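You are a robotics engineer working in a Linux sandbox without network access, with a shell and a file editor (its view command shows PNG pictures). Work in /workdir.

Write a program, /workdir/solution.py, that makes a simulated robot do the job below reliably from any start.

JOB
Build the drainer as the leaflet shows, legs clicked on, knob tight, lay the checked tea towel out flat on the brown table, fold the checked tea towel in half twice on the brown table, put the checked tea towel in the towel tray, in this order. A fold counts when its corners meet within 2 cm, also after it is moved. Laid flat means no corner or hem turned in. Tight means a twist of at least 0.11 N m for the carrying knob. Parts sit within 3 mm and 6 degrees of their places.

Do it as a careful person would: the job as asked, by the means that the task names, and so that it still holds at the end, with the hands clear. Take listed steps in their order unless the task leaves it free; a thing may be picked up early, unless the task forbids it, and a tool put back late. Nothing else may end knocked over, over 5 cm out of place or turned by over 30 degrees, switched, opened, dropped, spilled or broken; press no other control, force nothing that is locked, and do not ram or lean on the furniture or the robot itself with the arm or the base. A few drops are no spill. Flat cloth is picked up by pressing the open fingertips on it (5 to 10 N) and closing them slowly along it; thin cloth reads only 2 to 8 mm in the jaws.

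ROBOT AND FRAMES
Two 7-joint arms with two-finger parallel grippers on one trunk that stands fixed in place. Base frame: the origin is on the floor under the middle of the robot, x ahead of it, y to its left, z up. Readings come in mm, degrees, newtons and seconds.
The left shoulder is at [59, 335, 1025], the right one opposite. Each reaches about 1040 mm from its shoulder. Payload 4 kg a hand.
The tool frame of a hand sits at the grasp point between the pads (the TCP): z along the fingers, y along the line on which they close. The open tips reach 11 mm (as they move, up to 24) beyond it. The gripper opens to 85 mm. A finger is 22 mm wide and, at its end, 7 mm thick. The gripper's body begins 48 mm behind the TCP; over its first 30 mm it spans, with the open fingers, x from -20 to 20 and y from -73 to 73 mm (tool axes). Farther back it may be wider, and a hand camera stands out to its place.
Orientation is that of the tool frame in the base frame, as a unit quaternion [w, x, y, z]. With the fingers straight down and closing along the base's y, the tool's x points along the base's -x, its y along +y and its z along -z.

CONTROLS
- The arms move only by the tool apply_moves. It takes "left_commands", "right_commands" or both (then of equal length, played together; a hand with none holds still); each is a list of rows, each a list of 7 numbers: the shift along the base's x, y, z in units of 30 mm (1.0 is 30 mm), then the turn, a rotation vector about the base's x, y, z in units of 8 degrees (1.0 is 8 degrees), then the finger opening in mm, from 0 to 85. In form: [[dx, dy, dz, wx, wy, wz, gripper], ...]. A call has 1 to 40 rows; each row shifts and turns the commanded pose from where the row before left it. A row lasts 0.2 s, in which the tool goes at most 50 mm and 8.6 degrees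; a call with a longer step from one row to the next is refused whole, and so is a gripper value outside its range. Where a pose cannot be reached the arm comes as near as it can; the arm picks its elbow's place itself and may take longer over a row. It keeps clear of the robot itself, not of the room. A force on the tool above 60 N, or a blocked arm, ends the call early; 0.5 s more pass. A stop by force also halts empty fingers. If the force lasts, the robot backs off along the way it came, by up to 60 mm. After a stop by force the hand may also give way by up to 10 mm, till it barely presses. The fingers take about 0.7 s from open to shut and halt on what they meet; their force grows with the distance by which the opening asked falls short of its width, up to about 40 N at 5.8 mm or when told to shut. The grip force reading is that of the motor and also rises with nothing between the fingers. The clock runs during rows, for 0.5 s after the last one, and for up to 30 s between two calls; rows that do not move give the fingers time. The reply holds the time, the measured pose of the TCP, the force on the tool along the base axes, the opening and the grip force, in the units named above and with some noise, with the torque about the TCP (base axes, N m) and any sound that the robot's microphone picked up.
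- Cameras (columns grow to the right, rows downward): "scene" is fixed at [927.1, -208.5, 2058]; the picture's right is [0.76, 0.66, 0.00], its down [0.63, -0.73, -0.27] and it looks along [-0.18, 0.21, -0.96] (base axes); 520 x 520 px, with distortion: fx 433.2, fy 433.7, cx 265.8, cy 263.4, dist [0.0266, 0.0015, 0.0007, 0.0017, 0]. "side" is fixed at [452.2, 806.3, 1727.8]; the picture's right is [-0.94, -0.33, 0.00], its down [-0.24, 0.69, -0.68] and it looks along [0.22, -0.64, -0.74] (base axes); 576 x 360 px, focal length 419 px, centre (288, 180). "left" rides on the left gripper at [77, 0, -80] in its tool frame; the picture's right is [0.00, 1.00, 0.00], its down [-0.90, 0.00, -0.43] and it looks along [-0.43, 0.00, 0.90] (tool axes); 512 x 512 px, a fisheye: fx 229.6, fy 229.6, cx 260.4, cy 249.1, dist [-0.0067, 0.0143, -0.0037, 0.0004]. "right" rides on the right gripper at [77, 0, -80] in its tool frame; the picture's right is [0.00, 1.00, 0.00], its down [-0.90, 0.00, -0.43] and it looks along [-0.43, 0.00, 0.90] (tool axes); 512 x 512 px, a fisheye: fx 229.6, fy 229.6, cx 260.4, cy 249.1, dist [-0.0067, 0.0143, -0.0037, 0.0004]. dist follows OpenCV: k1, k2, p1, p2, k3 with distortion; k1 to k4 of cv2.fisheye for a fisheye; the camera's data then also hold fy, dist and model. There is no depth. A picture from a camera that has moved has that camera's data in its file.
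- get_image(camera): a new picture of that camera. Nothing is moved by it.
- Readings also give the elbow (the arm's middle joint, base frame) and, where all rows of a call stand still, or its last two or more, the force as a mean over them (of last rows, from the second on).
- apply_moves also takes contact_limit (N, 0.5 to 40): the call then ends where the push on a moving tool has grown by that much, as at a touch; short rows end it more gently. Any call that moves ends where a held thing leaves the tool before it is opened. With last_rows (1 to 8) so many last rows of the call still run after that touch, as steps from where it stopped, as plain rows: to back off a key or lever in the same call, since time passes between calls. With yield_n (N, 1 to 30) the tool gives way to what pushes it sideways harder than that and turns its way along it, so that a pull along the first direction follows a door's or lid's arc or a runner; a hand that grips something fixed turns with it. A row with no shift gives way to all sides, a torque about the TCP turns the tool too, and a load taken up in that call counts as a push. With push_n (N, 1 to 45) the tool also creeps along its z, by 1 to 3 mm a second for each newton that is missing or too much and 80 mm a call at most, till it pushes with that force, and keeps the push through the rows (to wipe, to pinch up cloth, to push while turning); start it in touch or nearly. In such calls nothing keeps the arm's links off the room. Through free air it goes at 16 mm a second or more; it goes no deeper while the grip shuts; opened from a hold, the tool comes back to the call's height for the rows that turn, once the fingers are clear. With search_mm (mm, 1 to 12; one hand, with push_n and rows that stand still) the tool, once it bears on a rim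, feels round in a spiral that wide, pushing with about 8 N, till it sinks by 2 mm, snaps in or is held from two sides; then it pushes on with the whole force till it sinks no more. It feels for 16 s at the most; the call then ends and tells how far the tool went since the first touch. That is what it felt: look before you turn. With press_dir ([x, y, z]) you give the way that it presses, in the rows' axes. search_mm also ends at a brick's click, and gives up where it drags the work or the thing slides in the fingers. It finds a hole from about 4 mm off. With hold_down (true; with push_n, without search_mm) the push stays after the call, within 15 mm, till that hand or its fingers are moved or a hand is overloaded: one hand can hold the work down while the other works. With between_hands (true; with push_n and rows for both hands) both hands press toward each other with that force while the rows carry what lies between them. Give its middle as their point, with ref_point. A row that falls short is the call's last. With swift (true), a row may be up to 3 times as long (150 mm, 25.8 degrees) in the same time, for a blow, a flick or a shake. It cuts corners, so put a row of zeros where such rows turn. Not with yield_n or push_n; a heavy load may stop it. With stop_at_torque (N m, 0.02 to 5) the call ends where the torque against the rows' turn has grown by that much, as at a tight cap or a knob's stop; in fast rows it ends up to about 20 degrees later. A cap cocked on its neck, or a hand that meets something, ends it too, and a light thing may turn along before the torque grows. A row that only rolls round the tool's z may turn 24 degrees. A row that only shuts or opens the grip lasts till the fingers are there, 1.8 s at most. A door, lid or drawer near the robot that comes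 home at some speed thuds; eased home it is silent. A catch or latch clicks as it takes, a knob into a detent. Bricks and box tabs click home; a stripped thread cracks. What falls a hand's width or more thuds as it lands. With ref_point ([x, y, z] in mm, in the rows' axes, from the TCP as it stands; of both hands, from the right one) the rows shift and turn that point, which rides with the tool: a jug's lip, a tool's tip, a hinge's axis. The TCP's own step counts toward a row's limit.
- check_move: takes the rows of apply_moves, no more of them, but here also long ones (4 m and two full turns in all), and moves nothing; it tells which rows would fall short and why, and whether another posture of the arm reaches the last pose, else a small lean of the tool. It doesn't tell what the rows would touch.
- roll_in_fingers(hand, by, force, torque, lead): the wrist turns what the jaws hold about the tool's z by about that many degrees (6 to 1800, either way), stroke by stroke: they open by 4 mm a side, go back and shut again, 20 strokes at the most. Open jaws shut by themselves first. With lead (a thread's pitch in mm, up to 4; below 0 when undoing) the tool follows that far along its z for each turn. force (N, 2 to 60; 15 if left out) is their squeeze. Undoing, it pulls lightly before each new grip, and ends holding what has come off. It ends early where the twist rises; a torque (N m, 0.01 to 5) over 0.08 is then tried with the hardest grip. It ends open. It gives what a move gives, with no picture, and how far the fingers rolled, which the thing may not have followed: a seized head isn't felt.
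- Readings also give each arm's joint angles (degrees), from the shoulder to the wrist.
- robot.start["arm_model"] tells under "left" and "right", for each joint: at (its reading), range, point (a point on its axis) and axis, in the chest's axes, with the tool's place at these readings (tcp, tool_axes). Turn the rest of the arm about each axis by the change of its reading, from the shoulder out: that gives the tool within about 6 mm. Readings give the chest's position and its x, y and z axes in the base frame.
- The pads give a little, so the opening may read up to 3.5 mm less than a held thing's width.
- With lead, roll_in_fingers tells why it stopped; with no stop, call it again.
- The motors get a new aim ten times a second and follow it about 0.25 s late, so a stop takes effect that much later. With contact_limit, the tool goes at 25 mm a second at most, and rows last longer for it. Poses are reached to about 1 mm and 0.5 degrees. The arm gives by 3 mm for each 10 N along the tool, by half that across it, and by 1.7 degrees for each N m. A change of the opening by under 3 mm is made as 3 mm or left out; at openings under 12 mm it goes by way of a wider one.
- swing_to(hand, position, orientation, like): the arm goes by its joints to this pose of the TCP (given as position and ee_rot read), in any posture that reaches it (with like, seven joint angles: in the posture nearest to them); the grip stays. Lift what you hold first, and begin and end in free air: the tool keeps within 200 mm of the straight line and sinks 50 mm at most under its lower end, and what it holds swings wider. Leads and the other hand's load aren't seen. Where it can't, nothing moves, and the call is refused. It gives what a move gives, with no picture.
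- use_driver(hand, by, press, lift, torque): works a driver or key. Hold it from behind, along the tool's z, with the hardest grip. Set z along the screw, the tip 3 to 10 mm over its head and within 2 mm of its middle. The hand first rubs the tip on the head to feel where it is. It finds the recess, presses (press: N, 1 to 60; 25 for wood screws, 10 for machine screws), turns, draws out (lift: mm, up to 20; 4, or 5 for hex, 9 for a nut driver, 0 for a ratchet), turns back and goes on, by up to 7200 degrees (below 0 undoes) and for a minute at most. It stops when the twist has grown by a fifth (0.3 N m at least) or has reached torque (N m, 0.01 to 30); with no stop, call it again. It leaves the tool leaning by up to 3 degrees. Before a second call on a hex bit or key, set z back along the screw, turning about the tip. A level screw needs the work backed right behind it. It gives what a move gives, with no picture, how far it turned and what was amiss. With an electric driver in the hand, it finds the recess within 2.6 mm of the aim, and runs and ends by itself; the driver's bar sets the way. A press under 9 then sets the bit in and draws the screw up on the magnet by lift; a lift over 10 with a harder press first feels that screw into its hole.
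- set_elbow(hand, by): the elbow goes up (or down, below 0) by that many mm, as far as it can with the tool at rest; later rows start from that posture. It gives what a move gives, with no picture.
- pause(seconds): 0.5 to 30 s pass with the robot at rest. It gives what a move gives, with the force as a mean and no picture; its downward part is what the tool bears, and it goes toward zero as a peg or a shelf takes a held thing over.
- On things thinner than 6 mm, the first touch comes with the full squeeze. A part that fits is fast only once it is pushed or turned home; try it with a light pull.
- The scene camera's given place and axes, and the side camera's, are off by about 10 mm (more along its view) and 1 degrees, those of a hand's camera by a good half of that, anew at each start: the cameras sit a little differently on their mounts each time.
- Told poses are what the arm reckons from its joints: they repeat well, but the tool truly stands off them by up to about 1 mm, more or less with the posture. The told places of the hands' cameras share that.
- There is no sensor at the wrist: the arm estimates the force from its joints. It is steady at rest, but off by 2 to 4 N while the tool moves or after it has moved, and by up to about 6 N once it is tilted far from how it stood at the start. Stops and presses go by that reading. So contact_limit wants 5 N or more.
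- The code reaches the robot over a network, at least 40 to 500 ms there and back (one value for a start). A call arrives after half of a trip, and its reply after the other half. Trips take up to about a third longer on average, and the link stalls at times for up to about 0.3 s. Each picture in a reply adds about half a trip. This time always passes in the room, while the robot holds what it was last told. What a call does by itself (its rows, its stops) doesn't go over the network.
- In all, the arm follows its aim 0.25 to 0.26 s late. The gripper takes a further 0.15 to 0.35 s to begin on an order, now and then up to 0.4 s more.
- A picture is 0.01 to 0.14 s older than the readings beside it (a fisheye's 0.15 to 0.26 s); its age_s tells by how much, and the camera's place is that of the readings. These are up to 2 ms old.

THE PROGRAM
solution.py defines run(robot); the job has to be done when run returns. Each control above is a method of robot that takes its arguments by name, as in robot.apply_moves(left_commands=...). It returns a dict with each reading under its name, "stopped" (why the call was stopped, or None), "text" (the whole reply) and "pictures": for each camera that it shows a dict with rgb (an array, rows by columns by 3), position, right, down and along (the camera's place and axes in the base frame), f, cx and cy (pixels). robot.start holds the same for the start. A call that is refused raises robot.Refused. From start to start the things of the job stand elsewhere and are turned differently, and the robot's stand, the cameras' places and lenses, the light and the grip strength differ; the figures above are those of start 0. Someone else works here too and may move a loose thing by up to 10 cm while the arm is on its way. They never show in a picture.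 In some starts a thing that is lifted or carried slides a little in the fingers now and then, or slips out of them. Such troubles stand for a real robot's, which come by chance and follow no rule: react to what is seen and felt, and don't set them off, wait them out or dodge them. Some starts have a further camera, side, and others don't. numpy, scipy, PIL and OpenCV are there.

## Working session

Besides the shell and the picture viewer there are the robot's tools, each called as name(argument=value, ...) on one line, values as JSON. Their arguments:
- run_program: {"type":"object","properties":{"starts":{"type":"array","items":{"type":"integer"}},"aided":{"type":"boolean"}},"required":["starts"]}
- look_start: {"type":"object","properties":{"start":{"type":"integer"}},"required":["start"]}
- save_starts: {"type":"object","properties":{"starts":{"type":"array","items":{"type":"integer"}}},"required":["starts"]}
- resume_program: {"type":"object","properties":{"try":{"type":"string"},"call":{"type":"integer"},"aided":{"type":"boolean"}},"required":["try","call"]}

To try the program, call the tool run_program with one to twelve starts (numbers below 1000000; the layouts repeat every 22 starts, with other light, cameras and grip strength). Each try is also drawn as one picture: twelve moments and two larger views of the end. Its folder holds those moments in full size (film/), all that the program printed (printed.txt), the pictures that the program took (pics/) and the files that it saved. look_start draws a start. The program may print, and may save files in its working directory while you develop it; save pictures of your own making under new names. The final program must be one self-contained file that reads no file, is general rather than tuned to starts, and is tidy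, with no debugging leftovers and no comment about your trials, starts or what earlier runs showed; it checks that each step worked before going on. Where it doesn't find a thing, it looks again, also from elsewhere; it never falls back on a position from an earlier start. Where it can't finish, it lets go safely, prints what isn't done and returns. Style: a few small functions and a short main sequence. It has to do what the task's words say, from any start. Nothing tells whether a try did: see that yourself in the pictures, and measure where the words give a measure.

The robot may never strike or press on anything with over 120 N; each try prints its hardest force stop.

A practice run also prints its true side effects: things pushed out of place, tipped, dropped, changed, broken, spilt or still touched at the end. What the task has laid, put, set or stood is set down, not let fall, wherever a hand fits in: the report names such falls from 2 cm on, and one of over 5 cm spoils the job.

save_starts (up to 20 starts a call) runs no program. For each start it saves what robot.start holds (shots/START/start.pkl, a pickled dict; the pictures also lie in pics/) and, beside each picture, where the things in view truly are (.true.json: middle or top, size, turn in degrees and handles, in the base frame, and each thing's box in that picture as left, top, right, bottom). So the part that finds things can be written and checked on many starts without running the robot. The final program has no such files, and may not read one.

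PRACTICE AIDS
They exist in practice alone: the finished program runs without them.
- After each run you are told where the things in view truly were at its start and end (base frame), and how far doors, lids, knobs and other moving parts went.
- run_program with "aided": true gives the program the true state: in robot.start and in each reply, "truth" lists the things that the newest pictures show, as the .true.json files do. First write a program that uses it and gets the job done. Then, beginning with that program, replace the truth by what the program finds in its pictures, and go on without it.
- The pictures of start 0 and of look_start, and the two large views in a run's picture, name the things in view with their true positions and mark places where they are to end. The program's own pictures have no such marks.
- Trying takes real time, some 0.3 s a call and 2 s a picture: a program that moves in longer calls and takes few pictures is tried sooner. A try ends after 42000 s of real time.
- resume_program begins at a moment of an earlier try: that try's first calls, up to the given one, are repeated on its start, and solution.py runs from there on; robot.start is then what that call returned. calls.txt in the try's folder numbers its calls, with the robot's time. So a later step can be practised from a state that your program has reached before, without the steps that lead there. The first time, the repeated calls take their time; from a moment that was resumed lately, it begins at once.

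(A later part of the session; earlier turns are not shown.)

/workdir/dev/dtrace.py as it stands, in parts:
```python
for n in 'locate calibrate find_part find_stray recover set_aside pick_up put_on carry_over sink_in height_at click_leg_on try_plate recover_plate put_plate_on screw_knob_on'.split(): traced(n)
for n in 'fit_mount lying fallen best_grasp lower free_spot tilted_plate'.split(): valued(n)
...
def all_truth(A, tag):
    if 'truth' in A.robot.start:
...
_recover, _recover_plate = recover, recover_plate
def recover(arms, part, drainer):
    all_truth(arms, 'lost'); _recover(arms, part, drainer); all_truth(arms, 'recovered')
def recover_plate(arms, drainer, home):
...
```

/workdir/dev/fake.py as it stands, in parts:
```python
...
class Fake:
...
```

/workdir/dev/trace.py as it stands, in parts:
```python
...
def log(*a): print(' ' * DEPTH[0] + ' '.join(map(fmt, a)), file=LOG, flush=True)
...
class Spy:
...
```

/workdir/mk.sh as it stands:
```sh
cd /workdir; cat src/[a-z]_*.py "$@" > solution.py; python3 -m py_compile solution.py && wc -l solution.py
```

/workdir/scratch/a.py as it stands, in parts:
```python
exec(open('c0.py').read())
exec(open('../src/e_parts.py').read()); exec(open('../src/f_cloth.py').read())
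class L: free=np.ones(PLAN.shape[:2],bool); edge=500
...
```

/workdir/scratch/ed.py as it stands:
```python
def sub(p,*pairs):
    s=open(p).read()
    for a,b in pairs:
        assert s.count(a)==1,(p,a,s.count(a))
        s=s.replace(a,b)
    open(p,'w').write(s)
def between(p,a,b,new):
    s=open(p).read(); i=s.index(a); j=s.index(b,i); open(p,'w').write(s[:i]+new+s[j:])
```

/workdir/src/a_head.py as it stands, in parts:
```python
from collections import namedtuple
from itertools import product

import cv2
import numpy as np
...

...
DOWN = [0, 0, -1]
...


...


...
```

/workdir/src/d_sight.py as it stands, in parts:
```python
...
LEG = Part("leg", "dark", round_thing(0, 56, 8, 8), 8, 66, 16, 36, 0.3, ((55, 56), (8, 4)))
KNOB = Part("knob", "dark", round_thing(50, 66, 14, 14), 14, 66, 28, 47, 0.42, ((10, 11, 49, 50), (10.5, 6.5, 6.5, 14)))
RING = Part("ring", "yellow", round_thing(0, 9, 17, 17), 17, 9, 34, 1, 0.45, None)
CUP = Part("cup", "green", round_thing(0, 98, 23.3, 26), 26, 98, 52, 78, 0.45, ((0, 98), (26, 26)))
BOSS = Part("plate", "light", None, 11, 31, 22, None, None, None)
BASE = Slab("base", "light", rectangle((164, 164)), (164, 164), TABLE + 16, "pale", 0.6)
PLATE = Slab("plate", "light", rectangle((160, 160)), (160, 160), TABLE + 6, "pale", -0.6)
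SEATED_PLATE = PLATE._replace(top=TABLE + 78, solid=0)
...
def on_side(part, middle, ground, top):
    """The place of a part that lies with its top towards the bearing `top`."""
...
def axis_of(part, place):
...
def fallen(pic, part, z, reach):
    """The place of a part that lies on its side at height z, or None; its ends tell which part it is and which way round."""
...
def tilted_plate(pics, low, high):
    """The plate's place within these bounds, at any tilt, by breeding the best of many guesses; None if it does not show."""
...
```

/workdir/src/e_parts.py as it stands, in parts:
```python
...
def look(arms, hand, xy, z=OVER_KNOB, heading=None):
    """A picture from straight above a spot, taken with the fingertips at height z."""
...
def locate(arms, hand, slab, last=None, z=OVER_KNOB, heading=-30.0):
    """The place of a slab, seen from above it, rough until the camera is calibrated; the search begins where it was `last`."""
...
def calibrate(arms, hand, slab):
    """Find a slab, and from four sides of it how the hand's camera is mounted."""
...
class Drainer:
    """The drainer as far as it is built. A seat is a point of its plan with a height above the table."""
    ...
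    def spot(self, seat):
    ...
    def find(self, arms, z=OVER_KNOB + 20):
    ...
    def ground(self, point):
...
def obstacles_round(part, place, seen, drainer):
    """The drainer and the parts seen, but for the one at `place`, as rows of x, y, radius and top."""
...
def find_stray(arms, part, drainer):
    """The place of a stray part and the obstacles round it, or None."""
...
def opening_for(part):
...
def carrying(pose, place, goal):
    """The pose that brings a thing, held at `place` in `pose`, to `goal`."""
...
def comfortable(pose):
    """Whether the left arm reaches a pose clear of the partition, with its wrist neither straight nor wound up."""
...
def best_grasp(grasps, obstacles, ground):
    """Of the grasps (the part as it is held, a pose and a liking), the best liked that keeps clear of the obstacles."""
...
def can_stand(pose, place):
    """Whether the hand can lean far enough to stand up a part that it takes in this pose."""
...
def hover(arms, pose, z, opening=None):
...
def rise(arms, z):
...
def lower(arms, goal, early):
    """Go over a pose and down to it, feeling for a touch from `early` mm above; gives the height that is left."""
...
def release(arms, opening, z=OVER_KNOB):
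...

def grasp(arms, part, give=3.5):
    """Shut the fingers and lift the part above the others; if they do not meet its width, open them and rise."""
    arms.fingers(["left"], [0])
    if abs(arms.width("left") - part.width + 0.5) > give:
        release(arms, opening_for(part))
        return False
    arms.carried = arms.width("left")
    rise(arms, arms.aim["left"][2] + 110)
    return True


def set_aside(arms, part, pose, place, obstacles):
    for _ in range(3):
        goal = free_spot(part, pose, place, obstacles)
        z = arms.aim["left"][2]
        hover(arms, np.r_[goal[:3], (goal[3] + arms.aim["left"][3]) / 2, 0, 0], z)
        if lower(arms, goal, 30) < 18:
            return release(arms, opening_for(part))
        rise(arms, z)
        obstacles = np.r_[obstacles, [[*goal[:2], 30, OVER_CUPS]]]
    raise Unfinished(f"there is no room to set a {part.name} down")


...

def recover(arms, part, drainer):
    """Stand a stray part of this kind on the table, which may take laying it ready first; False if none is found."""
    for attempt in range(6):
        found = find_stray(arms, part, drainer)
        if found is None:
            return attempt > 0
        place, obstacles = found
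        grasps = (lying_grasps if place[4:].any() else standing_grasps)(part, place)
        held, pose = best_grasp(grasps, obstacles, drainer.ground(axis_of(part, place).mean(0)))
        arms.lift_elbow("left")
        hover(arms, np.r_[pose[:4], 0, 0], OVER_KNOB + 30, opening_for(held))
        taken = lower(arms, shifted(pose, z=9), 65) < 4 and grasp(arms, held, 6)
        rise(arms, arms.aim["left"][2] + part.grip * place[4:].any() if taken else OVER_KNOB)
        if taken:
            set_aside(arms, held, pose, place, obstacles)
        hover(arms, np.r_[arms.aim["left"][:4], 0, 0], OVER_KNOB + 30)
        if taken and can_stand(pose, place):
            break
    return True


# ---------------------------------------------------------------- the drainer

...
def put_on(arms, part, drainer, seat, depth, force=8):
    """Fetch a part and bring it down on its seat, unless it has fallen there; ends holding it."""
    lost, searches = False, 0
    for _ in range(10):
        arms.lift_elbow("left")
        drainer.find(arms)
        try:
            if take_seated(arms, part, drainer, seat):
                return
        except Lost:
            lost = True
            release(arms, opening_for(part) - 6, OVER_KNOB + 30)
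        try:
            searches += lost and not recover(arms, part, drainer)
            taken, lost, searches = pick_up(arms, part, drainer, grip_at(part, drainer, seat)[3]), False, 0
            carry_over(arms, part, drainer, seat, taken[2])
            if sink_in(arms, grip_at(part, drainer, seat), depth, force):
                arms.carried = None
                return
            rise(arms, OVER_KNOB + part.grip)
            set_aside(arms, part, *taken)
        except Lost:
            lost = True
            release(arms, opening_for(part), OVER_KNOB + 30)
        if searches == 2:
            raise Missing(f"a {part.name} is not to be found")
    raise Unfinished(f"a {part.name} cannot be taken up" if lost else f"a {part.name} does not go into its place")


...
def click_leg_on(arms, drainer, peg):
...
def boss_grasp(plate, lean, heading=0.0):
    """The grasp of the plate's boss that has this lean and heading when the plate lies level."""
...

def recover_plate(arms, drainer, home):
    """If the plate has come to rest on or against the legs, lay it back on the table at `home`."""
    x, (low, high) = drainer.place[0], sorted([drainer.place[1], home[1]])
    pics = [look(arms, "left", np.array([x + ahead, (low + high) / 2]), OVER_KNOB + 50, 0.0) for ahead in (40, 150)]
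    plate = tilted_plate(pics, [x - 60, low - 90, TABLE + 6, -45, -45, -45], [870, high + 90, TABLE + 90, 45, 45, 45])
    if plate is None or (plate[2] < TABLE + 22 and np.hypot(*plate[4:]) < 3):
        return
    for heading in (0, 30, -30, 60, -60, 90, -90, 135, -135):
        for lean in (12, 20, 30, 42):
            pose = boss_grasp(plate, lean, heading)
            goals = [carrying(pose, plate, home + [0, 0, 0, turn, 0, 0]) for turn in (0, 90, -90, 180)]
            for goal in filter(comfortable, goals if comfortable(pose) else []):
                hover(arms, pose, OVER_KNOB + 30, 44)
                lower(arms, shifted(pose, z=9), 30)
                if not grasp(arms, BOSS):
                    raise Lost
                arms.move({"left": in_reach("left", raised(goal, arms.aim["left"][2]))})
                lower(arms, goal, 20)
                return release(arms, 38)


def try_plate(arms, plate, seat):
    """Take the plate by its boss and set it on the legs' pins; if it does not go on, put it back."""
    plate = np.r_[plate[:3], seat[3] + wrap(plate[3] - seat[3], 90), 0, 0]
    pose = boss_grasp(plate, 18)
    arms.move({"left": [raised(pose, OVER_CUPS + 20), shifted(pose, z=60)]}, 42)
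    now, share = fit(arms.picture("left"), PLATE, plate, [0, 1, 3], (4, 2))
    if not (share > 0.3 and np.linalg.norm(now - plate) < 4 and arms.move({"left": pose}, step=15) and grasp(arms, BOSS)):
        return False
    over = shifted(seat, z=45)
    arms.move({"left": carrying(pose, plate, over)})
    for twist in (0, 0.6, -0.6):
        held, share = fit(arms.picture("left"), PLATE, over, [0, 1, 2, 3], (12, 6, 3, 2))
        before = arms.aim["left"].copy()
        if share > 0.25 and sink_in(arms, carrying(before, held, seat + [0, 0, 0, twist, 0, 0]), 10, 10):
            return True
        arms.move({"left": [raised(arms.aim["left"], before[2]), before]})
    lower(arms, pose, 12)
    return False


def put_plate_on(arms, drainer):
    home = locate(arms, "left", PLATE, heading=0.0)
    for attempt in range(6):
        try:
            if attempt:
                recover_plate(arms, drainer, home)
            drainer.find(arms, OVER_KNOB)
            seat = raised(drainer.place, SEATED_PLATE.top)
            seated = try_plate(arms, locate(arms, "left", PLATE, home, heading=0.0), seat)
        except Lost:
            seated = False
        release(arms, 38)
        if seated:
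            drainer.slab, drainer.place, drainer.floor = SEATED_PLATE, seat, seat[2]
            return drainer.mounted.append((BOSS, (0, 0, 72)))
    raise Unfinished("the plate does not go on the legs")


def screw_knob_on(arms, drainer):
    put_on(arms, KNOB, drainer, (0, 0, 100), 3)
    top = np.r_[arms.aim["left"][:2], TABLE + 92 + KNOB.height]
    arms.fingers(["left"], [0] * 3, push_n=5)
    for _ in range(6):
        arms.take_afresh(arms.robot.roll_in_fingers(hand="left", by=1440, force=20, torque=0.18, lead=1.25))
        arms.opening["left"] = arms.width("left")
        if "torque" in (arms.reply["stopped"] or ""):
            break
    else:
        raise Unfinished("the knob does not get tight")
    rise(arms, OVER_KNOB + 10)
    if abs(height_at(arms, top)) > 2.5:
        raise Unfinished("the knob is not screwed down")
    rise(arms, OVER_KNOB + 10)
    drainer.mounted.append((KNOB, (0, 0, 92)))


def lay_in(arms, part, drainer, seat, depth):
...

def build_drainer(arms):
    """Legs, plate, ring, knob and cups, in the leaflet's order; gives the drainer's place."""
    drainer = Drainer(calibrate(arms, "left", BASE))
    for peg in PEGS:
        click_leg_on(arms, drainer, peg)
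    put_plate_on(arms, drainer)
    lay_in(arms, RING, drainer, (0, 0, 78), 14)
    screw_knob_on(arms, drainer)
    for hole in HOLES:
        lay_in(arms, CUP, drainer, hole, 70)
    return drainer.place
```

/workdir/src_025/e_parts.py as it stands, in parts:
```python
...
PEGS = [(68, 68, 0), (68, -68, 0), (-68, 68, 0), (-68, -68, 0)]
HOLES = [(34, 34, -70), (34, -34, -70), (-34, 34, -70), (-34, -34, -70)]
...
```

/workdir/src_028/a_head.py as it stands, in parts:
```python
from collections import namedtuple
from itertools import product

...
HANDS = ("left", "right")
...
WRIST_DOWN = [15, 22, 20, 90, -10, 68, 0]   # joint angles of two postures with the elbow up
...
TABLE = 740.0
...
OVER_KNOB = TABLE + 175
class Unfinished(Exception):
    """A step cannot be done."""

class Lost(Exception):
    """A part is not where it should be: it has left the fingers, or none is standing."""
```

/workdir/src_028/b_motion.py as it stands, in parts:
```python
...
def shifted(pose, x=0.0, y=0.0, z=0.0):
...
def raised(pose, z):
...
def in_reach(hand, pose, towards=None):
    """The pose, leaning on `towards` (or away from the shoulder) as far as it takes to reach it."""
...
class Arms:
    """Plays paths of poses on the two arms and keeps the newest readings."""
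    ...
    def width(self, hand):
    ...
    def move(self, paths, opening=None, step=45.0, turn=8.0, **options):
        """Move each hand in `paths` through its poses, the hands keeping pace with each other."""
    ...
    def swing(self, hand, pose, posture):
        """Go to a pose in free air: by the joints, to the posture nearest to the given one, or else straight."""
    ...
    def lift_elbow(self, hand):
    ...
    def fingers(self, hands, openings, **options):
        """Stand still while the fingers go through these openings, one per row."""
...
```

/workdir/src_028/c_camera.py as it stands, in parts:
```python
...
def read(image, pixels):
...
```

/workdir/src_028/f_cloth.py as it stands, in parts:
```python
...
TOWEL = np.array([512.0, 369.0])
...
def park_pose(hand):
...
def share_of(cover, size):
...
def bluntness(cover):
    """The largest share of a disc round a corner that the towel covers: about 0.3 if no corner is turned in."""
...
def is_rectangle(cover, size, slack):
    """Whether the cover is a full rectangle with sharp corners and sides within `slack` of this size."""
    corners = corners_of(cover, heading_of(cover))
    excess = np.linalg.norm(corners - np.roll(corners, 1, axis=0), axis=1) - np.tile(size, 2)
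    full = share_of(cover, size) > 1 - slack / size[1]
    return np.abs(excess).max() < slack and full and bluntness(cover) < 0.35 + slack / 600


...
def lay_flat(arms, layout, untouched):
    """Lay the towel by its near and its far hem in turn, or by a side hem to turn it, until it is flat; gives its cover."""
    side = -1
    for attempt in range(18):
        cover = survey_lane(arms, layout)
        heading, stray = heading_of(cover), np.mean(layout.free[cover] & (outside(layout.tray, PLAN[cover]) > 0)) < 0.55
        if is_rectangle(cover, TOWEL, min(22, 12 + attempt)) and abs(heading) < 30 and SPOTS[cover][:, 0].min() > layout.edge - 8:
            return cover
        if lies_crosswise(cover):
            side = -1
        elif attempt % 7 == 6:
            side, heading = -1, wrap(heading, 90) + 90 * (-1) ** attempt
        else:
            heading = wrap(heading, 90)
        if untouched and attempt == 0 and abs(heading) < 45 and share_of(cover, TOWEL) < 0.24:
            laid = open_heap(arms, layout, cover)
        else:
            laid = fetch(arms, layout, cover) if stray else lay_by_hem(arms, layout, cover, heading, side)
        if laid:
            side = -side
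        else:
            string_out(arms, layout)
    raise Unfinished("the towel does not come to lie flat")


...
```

```bash
cd /workdir && python3 - <<'P'
exec(open('scratch/ed.py').read())
sub('src/a_head.py',('''class Lost(Exception):''','''class Missing(Unfinished):
    """A part is not to be found, neither standing nor fallen."""


class Lost(Exception):'''))
E='src/e_parts.py'
between(E,'def grasp(arms','def set_aside','''def clasp(arms, part, give=3.5):
    """Shut the fingers; True if they meet the part's width."""
    arms.fingers(["left"], [0])
    return abs(arms.width("left") - part.width + 0.5) <= give


def grasp(arms, part, give=3.5):
    """Take the part between the fingers and lift it above the others; if it is not there, open them and rise."""
    if not clasp(arms, part, give):
        release(arms, opening_for(part))
        return False
    arms.carried = arms.width("left")
    rise(arms, arms.aim["left"][2] + 110)
    return True


''')
between(E,'def recover(arms','# ---------------------------------------------------------------- the drainer','''def move_stray(arms, part, drainer, place, obstacles):
    """Take a stray part to a free spot; True if it stands there, and does not only lie ready to be stood up."""
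    grasps = (lying_grasps if place[4:].any() else standing_grasps)(part, place)
    held, pose = best_grasp(grasps, obstacles, drainer.ground(axis_of(part, place).mean(0)))
    arms.lift_elbow("left")
    hover(arms, np.r_[pose[:4], 0, 0], OVER_KNOB + 30, opening_for(held))
    try:
        if lower(arms, shifted(pose, z=9), 65) < 4 and grasp(arms, held, 6):
            rise(arms, arms.aim["left"][2] + part.grip * place[4:].any())
            set_aside(arms, held, pose, place, obstacles)
            return can_stand(pose, place)
    except Lost:
        pass
    release(arms, opening_for(held))
    return False


def recover(arms, part, drainer):
    """Stand a stray part of this kind on the table; False if none is found."""
    for attempt in range(6):
        found = find_stray(arms, part, drainer)
        if found is None:
            return attempt > 0
        stands = move_stray(arms, part, drainer, *found)
        hover(arms, np.r_[arms.aim["left"][:4], 0, 0], OVER_KNOB + 30)
        if stands:
            break
    return True


''')
between(E,'def recover_plate','def try_plate','''def lay_plate_back(arms, plate, home):
    """Take the plate, however it is tilted, to `home` on the table; ends with the fingers shut."""
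    for heading, lean, turn in product((0, 30, -30, 60, -60, 90, -90, 135, -135), (12, 20, 30, 42), (0, 90, -90, 180)):
        pose = boss_grasp(plate, lean, heading)
        goal = carrying(pose, plate, home + [0, 0, 0, turn, 0, 0])
        if comfortable(pose) and comfortable(goal):
            hover(arms, pose, OVER_KNOB + 30, 44)
            lower(arms, shifted(pose, z=9), 30)
            if grasp(arms, BOSS):
                arms.move({"left": in_reach("left", raised(goal, arms.aim["left"][2]))})
                lower(arms, goal, 20)
            return


def recover_plate(arms, drainer, home):
    """If the plate rests on or against the legs, lay it back on the table."""
    x, (low, high) = drainer.place[0], sorted([drainer.place[1], home[1]])
    for _ in range(3):
        pics = [look(arms, "left", np.array([x + ahead, (low + high) / 2]), OVER_KNOB + 50, 0.0) for ahead in (40, 150)]
        plate = tilted_plate(pics, [x - 60, low - 90, TABLE + 6, -45, -45, -45], [870, high + 90, TABLE + 90, 45, 45, 45])
        if plate is None or (plate[2] < TABLE + 22 and np.hypot(*plate[4:]) < 3):
            return
        with suppress(Lost):
            lay_plate_back(arms, plate, home)
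        release(arms, 38)


''')
between(E,'def put_plate_on','def screw_knob_on','''def put_plate_on(arms, drainer, home):
    for _ in range(6):
        drainer.find(arms, OVER_KNOB)
        seat, seated = raised(drainer.place, SEATED_PLATE.top), False
        with suppress(Lost):
            seated = try_plate(arms, locate(arms, "left", PLATE, home, heading=0.0), seat)
        release(arms, 38)
        if seated:
            drainer.slab, drainer.place, drainer.floor = SEATED_PLATE, seat, seat[2]
            return drainer.mounted.append((BOSS, (0, 0, 72)))
        recover_plate(arms, drainer, home)
    raise Unfinished("the plate does not go on the legs")


def reach_under_plate(arms, drainer, home):
    """Take ring and plate off again, and get out what has fallen through the plate."""
    drainer.mounted = [(part, seat) for part, seat in drainer.mounted if part is not RING]
    recover(arms, RING, drainer)
    recover_plate(arms, drainer, home)
    drainer.slab, drainer.floor, drainer.place[2] = BASE, TABLE + 8, BASE.top
    drainer.mounted = [(part, seat) for part, seat in drainer.mounted if part is LEG]
    for part in (RING, KNOB):
        recover(arms, part, drainer)


''')
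between(E,'def build_drainer','    for hole in HOLES:','''def fix_plate(arms, drainer):
    """Put plate, ring and knob on; if one of the last two goes missing, begin anew."""
    home = locate(arms, "left", PLATE, heading=0.0)
    for _ in range(2):
        put_plate_on(arms, drainer, home)
        try:
            lay_in(arms, RING, drainer, (0, 0, 78), 14)
            return screw_knob_on(arms, drainer)
        except Missing:
            reach_under_plate(arms, drainer, home)
    raise Unfinished("the ring or the knob is not to be found")


def build_drainer(arms):
    """Legs, plate, ring, knob and cups, in the leaflet's order; gives the drainer's place."""
    drainer = Drainer(calibrate(arms, "left", BASE))
    for peg in PEGS:
        click_leg_on(arms, drainer, peg)
    fix_plate(arms, drainer)
''')
sub(E,('''    try:
        if lower(arms, shifted(pose, z=9), 65) < 4 and grasp(arms, held, 6):''','''    with suppress(Lost):
        if lower(arms, shifted(pose, z=9), 65) < 4 and grasp(arms, held, 6):'''),('''    except Lost:
        pass
''',''))
sub('src/a_head.py',('from itertools','from contextlib import suppress\nfrom itertools'))
F='src/f_cloth.py'
sub(F,('''a full rectangle with sharp corners and sides within''','''a full rectangle with sides within'''),
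('''    full = share_of(cover, size) > 1 - slack / size[1]
    return np.abs(excess).max() < slack and full and bluntness(cover) < 0.35 + slack / 600
''','''    return np.abs(excess).max() < slack and share_of(cover, size) > 1 - slack / size[1]


def is_flat(cover, slack):
    """Whether the towel shows its whole size, with sharp corners."""
    return is_rectangle(cover, TOWEL, slack) and bluntness(cover) < 0.35 + slack / 600
'''),('if is_rectangle(cover, TOWEL, min(22, 12 + attempt)) and','if is_flat(cover, min(22, 12 + attempt)) and'),('range(18)','range(30)'))
sub('dev/dtrace.py',("all_truth(arms, 'lost'); _recover(arms, part, drainer); all_truth(arms, 'recovered')","all_truth(arms, 'lost'); r = _recover(arms, part, drainer); all_truth(arms, 'recovered'); return r"),
("recover_plate put_plate_on","recover_plate put_plate_on take_seated move_stray lay_plate_back reach_under_plate"))
P
sh mk.sh; diff src_028/e_parts.py src/e_parts.py | grep '^<' | head -120
```

```text
1590 solution.py
<     """The place of a slab, seen from above it; the search begins where it was `last`."""
<             place, share = fit(pic, slab, place, [0, 1, 3], (8, 4, 2))
<     """The places, near the camera, where a part seems to stand on the drainer or to lie on its side."""
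<     places = [place for kind, place in standing(pic, drainer.floor)
<               if kind is part and drainer.ground(place) > TABLE and np.linalg.norm(place[:2] - pic["position"][:2]) < reach]
<             places.append(place)
<     return places
< def grasp(arms, part, give=3.5):
<     """Shut the fingers and lift the part above the others; if they do not meet its width, open them and rise."""
<     if abs(arms.width("left") - part.width + 0.5) > give:
<         place, obstacles = find_part(arms, part, drainer)
<         if not (still_there and arms.move({"left": pose}, step=15)):
<     """If a part of this kind has strayed, stand it on the table; that may take laying it ready first."""
<     for _ in range(6):
<             return
<         place, obstacles = found
<         grasps = (lying_grasps if place[4:].any() else standing_grasps)(part, place)
<         held, pose = best_grasp(grasps, obstacles, drainer.ground(axis_of(part, place).mean(0)))
<         arms.lift_elbow("left")
<         hover(arms, np.r_[pose[:4], 0, 0], OVER_KNOB + 30, opening_for(held))
<         taken = lower(arms, shifted(pose, z=9), 65) < 4 and grasp(arms, held, 6)
<         rise(arms, arms.aim["left"][2] + part.grip * place[4:].any() if taken else OVER_KNOB)
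<         if taken:
<             set_aside(arms, held, pose, place, obstacles)
<         if taken and can_stand(pose, place):
<             return
< def carry_over(arms, part, drainer, seat):
<     """Take the held part over its seat, well in from the table's edge, and see that the drainer is still there."""
<     over = raised(grip_at(part, drainer, seat), part.grip + (OVER_KNOB if part is CUP else OVER_CUPS + 15))
<     way = [arms.aim["left"] + share * (over - arms.aim["left"]) for share in (0.2, 0.75)]
<     arms.move({"left": [in_reach("left", np.r_[max(p[0], 630), p[1], over[2], p[3:]]) for p in way] + [over]})
<     lost = False
<     for _ in range(8):
<             if contrast(arms.picture("left"), part, drainer.spot(seat)) > 0.8 * part.contrast:
<                 hover(arms, grip_at(part, drainer, seat), OVER_KNOB + 20, opening_for(part) - 6)
<                 lower(arms, shifted(grip_at(part, drainer, seat), z=10), 20)
<                 return arms.fingers(["left"], [0])
<             if lost:
<                 recover(arms, part, drainer)
<             taken, lost = pick_up(arms, part, drainer, grip_at(part, drainer, seat)[3]), False
<             carry_over(arms, part, drainer, seat)
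<     raise Unfinished(f"a {part.name} is lost" if lost else f"a {part.name} does not go into its place")
< def recover_plate(arms, drainer, home):
<     """If the plate has come to rest on or against the legs, lay it back on the table at `home`."""
<     x, (low, high) = drainer.place[0], sorted([drainer.place[1], home[1]])
<     pics = [look(arms, "left", np.array([x + ahead, (low + high) / 2]), OVER_KNOB + 50, 0.0) for ahead in (40, 150)]
<     plate = tilted_plate(pics, [x - 60, low - 90, TABLE + 6, -45, -45, -45], [870, high + 90, TABLE + 90, 45, 45, 45])
<     if plate is None or (plate[2] < TABLE + 22 and np.hypot(*plate[4:]) < 3):
<         return
<     for heading in (0, 30, -30, 60, -60, 90, -90, 135, -135):
<         for lean in (12, 20, 30, 42):
<             pose = boss_grasp(plate, lean, heading)
<             goals = [carrying(pose, plate, home + [0, 0, 0, turn, 0, 0]) for turn in (0, 90, -90, 180)]
<             for goal in filter(comfortable, goals if comfortable(pose) else []):
<                 hover(arms, pose, OVER_KNOB + 30, 44)
<                 lower(arms, shifted(pose, z=9), 30)
<                 if not grasp(arms, BOSS):
<                     raise Lost
<                 return release(arms, 38)
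< def put_plate_on(arms, drainer):
<     home = locate(arms, "left", PLATE, heading=0.0)
<     for attempt in range(6):
<         try:
<             if attempt:
<                 recover_plate(arms, drainer, home)
<             drainer.find(arms, OVER_KNOB)
<             seat = raised(drainer.place, SEATED_PLATE.top)
<         except Lost:
<             seated = False
<     put_plate_on(arms, drainer)
<     lay_in(arms, RING, drainer, (0, 0, 78), 14)
<     screw_knob_on(arms, drainer)
```

```bash
cd /workdir && cat scratch/s0.py | head -20; cat > scratch/t11.py <<'P'
import sys; sys.path.insert(0,'/workdir/dev')
exec(open('/workdir/scratch/s0.py').read())
from fake import Fake
import time
for base in ([598,336,756,8,0,0],[621,420,756,-8,0,0]):
    R=Fake(3); A=Arms(R)
    for h in HANDS: A.swing(h,park_pose(h),WRIST_DOWN)
    A.picture=lambda h:dict(position=np.zeros(3))
    base=np.array(base,float); home=np.array([815.,base[1]-20,746,-6,0,0])
    def locate(arms,hand,slab,last=None,z=OVER_KNOB,heading=-30.):
        p=(home if slab is PLATE else base).copy(); p[2]=slab.top; look(arms,hand,p[:2],z,heading); return p
    calibrate=lambda a,h,s:locate(a,h,s)
    rng=np.random.default_rng(1); S=dict(miss=2,seat=1)
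    def find_part(arms,part,drainer):
        if part is KNOB and S['miss']: S['miss']-=0; raise Lost
        p=np.r_[rng.uniform(530,700),rng.uniform(-100,200),TABLE,0,0,0]; look(arms,'left',p[:2])
        return p,obstacles_round(part,p,[(CUP,np.r_[620,p[1]+90,TABLE,0,0,0])],drainer)
    def find_stray(arms,part,drainer):
        if part is KNOB and drainer.slab is BASE and S['miss']:
            S['miss']=0; p=on_side(KNOB,drainer.place,748,40); return p,obstacles_round(part,p,[],drainer)
        if part is RING and drainer.slab is not BASE:
            p=np.r_[drainer.spot((0,0,78)),0,0,0]; return p,obstacles_round(part,p,[],drainer)
    fit=lambda pic,thing,place,*a:(np.array(place,float),1)
    def contrast(pic,part,spot):
        if spot[2]==TABLE: return 1
        if part is CUP and S['seat']: S['seat']=0; return 1
        return 0
    def clasp(arms,part,give=0): arms.fingers(['left'],[0]); return True
    T=iter([np.r_[base[:2],818,base[3],0.5,0],None]*3); tilted_plate=lambda *a:next(T)
    height_at=lambda *a:0
    R.roll_in_fingers=lambda **k:dict(R.st,stopped='torque')
    for n in 'put_on take_seated recover recover_plate reach_under_plate lay_plate_back put_plate_on'.split():
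        if not hasattr(globals()[n],'w'):
            def mk(f,n):
                def g(*a):
                    r=f(*a); print(n,[x.name for x in a if isinstance(x,Part)],r,np.int32(a[0].aim['left'])); return r
                g.w=1; return g
            globals()[n]=mk(globals()[n],n)
    t=time.process_time(); print(build_drainer(A),R.st['time'],time.process_time()-t)
P
python3 scratch/t11.py 2>&1 | cut -c1-200
```

```text
import glob,re,sys
sys.path.insert(0,'/workdir/dev'); import cam
for _f in sorted(glob.glob('/workdir/src/[a-z]_*.py')): exec(open(_f).read())
def pv(pics,z=742,s=1.5,lo=(440,-340),hi=(1000,320)):
    G=grid(lo,hi,z,s)[::-1,::-1]
    out=[]
    for p in pics:
        m=project(p,G).astype(np.float32); out.append(cv2.remap(p['rgb'],m[...,0],m[...,1],cv2.INTER_CUBIC))
    return np.where((G[...,1]>-20)[...,None],out[0],out[-1])
take_seated ['leg'] False [526 364 935 158   0   0]
put_on ['leg'] None [655 412 782  52   0   0]
take_seated ['leg'] False [526 364 935 158   0   0]
put_on ['leg'] None [674 278 781 322   0   0]
take_seated ['leg'] False [526 364 935 158   0   0]
put_on ['leg'] None [521 393 782 142   0   0]
take_seated ['leg'] False [526 364 935 157   0   0]
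put_on ['leg'] None [540 259 782 233   0   0]
put_plate_on [] None [598 336 915 194  17   4]
take_seated ['ring'] False [526 364 935 158   0   0]
put_on ['ring'] None [597 335 809 143   0   0]
take_seated ['knob'] False [526 364 935 157   0   0]
take_seated ['knob'] False [526 364 935 158   0   0]
recover ['knob'] False [526 364 935 158   0   0]
take_seated ['knob'] False [526 364 935 158   0   0]
recover ['knob'] False [526 364 935 158   0   0]
recover ['ring'] True [629  30 945 165   0   0]
lay_plate_back [] None [815 315 738 166  11  -2]
recover_plate [] None [670 326 964 179   0   0]
recover ['ring'] False [670 326 964 179   0   0]
recover ['knob'] True [640  49 945 240   0   0]
reach_under_plate [] None [640  49 945 240   0   0]
put_plate_on [] None [598 336 915 194  17   4]
take_seated ['ring'] False [526 364 935 158   0   0]
put_on ['ring'] None [597 335 809 143   0   0]
take_seated ['knob'] False [526 364 935 157   0   0]
put_on ['knob'] None [597 336 877 142   0   0]
take_seated ['cup'] True [626 374 826  53   0   0]
put_on ['cup'] None [626 374 826  53   0   0]
take_seated ['cup'] False [526 364 935 158   0   0]
put_on ['cup'] None [636 307 816 323   0   0]
take_seated ['cup'] False [526 364 935 157   0   0]
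put_on ['cup'] None [559 364 815 142   0   0]
take_seated ['cup'] False [526 364 934 158   0   0]
put_on ['cup'] None [568 297 816 233   0   0]
[598. 336. 818.   8.   0.   0.] 470.79999999999995 7.523676862
take_seated ['leg'] False [560 467 935 142   0   0]
put_on ['leg'] None [697 477 782  36   0   0]
take_seated ['leg'] False [560 467 935 142   0   0]
put_on ['leg'] None [678 343 781 307   0   0]
take_seated ['leg'] False [560 467 935 142   0   0]
put_on ['leg'] None [563 496 782 126   0   0]
take_seated ['leg'] False [560 467 935 141   0   0]
put_on ['leg'] None [544 362 782 217   0   0]
put_plate_on [] None [621 419 914 177  17   0]
take_seated ['ring'] False [560 467 935 141   0   0]
put_on ['ring'] None [620 419 809 126   0   0]
take_seated ['knob'] False [560 467 935 141   0   0]
take_seated ['knob'] False [560 467 935 142   0   0]
recover ['knob'] False [560 467 935 142   0   0]
take_seated ['knob'] False [560 467 935 142   0   0]
recover ['knob'] False [560 467 935 142   0   0]
recover ['ring'] True [629  30 945 173   0   0]
#128 l [616,420,968] q[-4,29,10,83,-9,55,17] e[267,350,1390] {'left fast': 26}
lay_plate_back [] None [815 400 738 182  11   0]
recover_plate [] None [693 409 964 179   0   0]
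recover ['ring'] False [693 409 964 179   0   0]
recover ['knob'] True [640  49 945  59   0   0]
reach_under_plate [] None [640  49 945  59   0   0]
put_plate_on [] None [621 419 914 177  17   0]
take_seated ['ring'] False [560 467 935 141   0   0]
put_on ['ring'] None [620 419 809 126   0   0]
take_seated ['knob'] False [560 467 935 141   0   0]
put_on ['knob'] None [620 419 877 126   0   0]
take_seated ['cup'] True [659 448 826  37   0   0]
put_on ['cup'] None [659 448 826  37   0   0]
take_seated ['cup'] False [560 467 935 142   0   0]
put_on ['cup'] None [649 381 816 307   0   0]
take_seated ['cup'] False [560 467 935 142   0   0]
put_on ['cup'] None [592 458 816 126   0   0]
take_seated ['cup'] False [560 467 934 142   0   0]
put_on ['cup'] None [582 391 816 217   0   0]
[621. 420. 818.  -8.   0.   0.] 482.60000000000014 7.7878945260000005
```

```bash
cd /workdir && ls runs/028_start214 | grep -v truth | head -30; sed -n 1,12p runs/028_start214/calls.txt | cut -c1-260; wc -l runs/028_start214/calls.txt; df -h /workdir | tail -1; du -sh runs
```

```text
calls.txt
cover01.npz
cover02.npz
cover03.npz
cover04.npz
cover05.npz
cover06.npz
cover07.npz
cover08.npz
cover09.npz
cover10.npz
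film
film.png
log.txt
pics
printed.txt
solution.py
1 7.6 s swing_to
2 14.7 s swing_to
3 18.7 s apply_moves
4 19.7 s pause
5 19.8 s get_image
6 22.1 s apply_moves
7 23.2 s pause
8 23.2 s get_image
9 24.6 s apply_moves
10 25.7 s pause
11 25.8 s get_image
12 29.6 s apply_moves
768 runs/028_start214/calls.txt
/dev/vda        252G  6.1G   76G   8% /
4.4G	runs
```

```bash
cd /workdir && cat > dev/exp13.py <<'P'
_run = run
def run(robot):
    robot = Spy(robot); STATE['cap'] = 3200
    try: _run(robot); log('DONE')
    except Exception as e: print('ERROR', repr(e)[:150]); log(traceback.format_exc())
    print('t', robot.t)
P
sh mk.sh dev/trace.py dev/dtrace.py dev/ctrace.py dev/exp13.py && cp -r src src_029
```

```text
1701 solution.py
```

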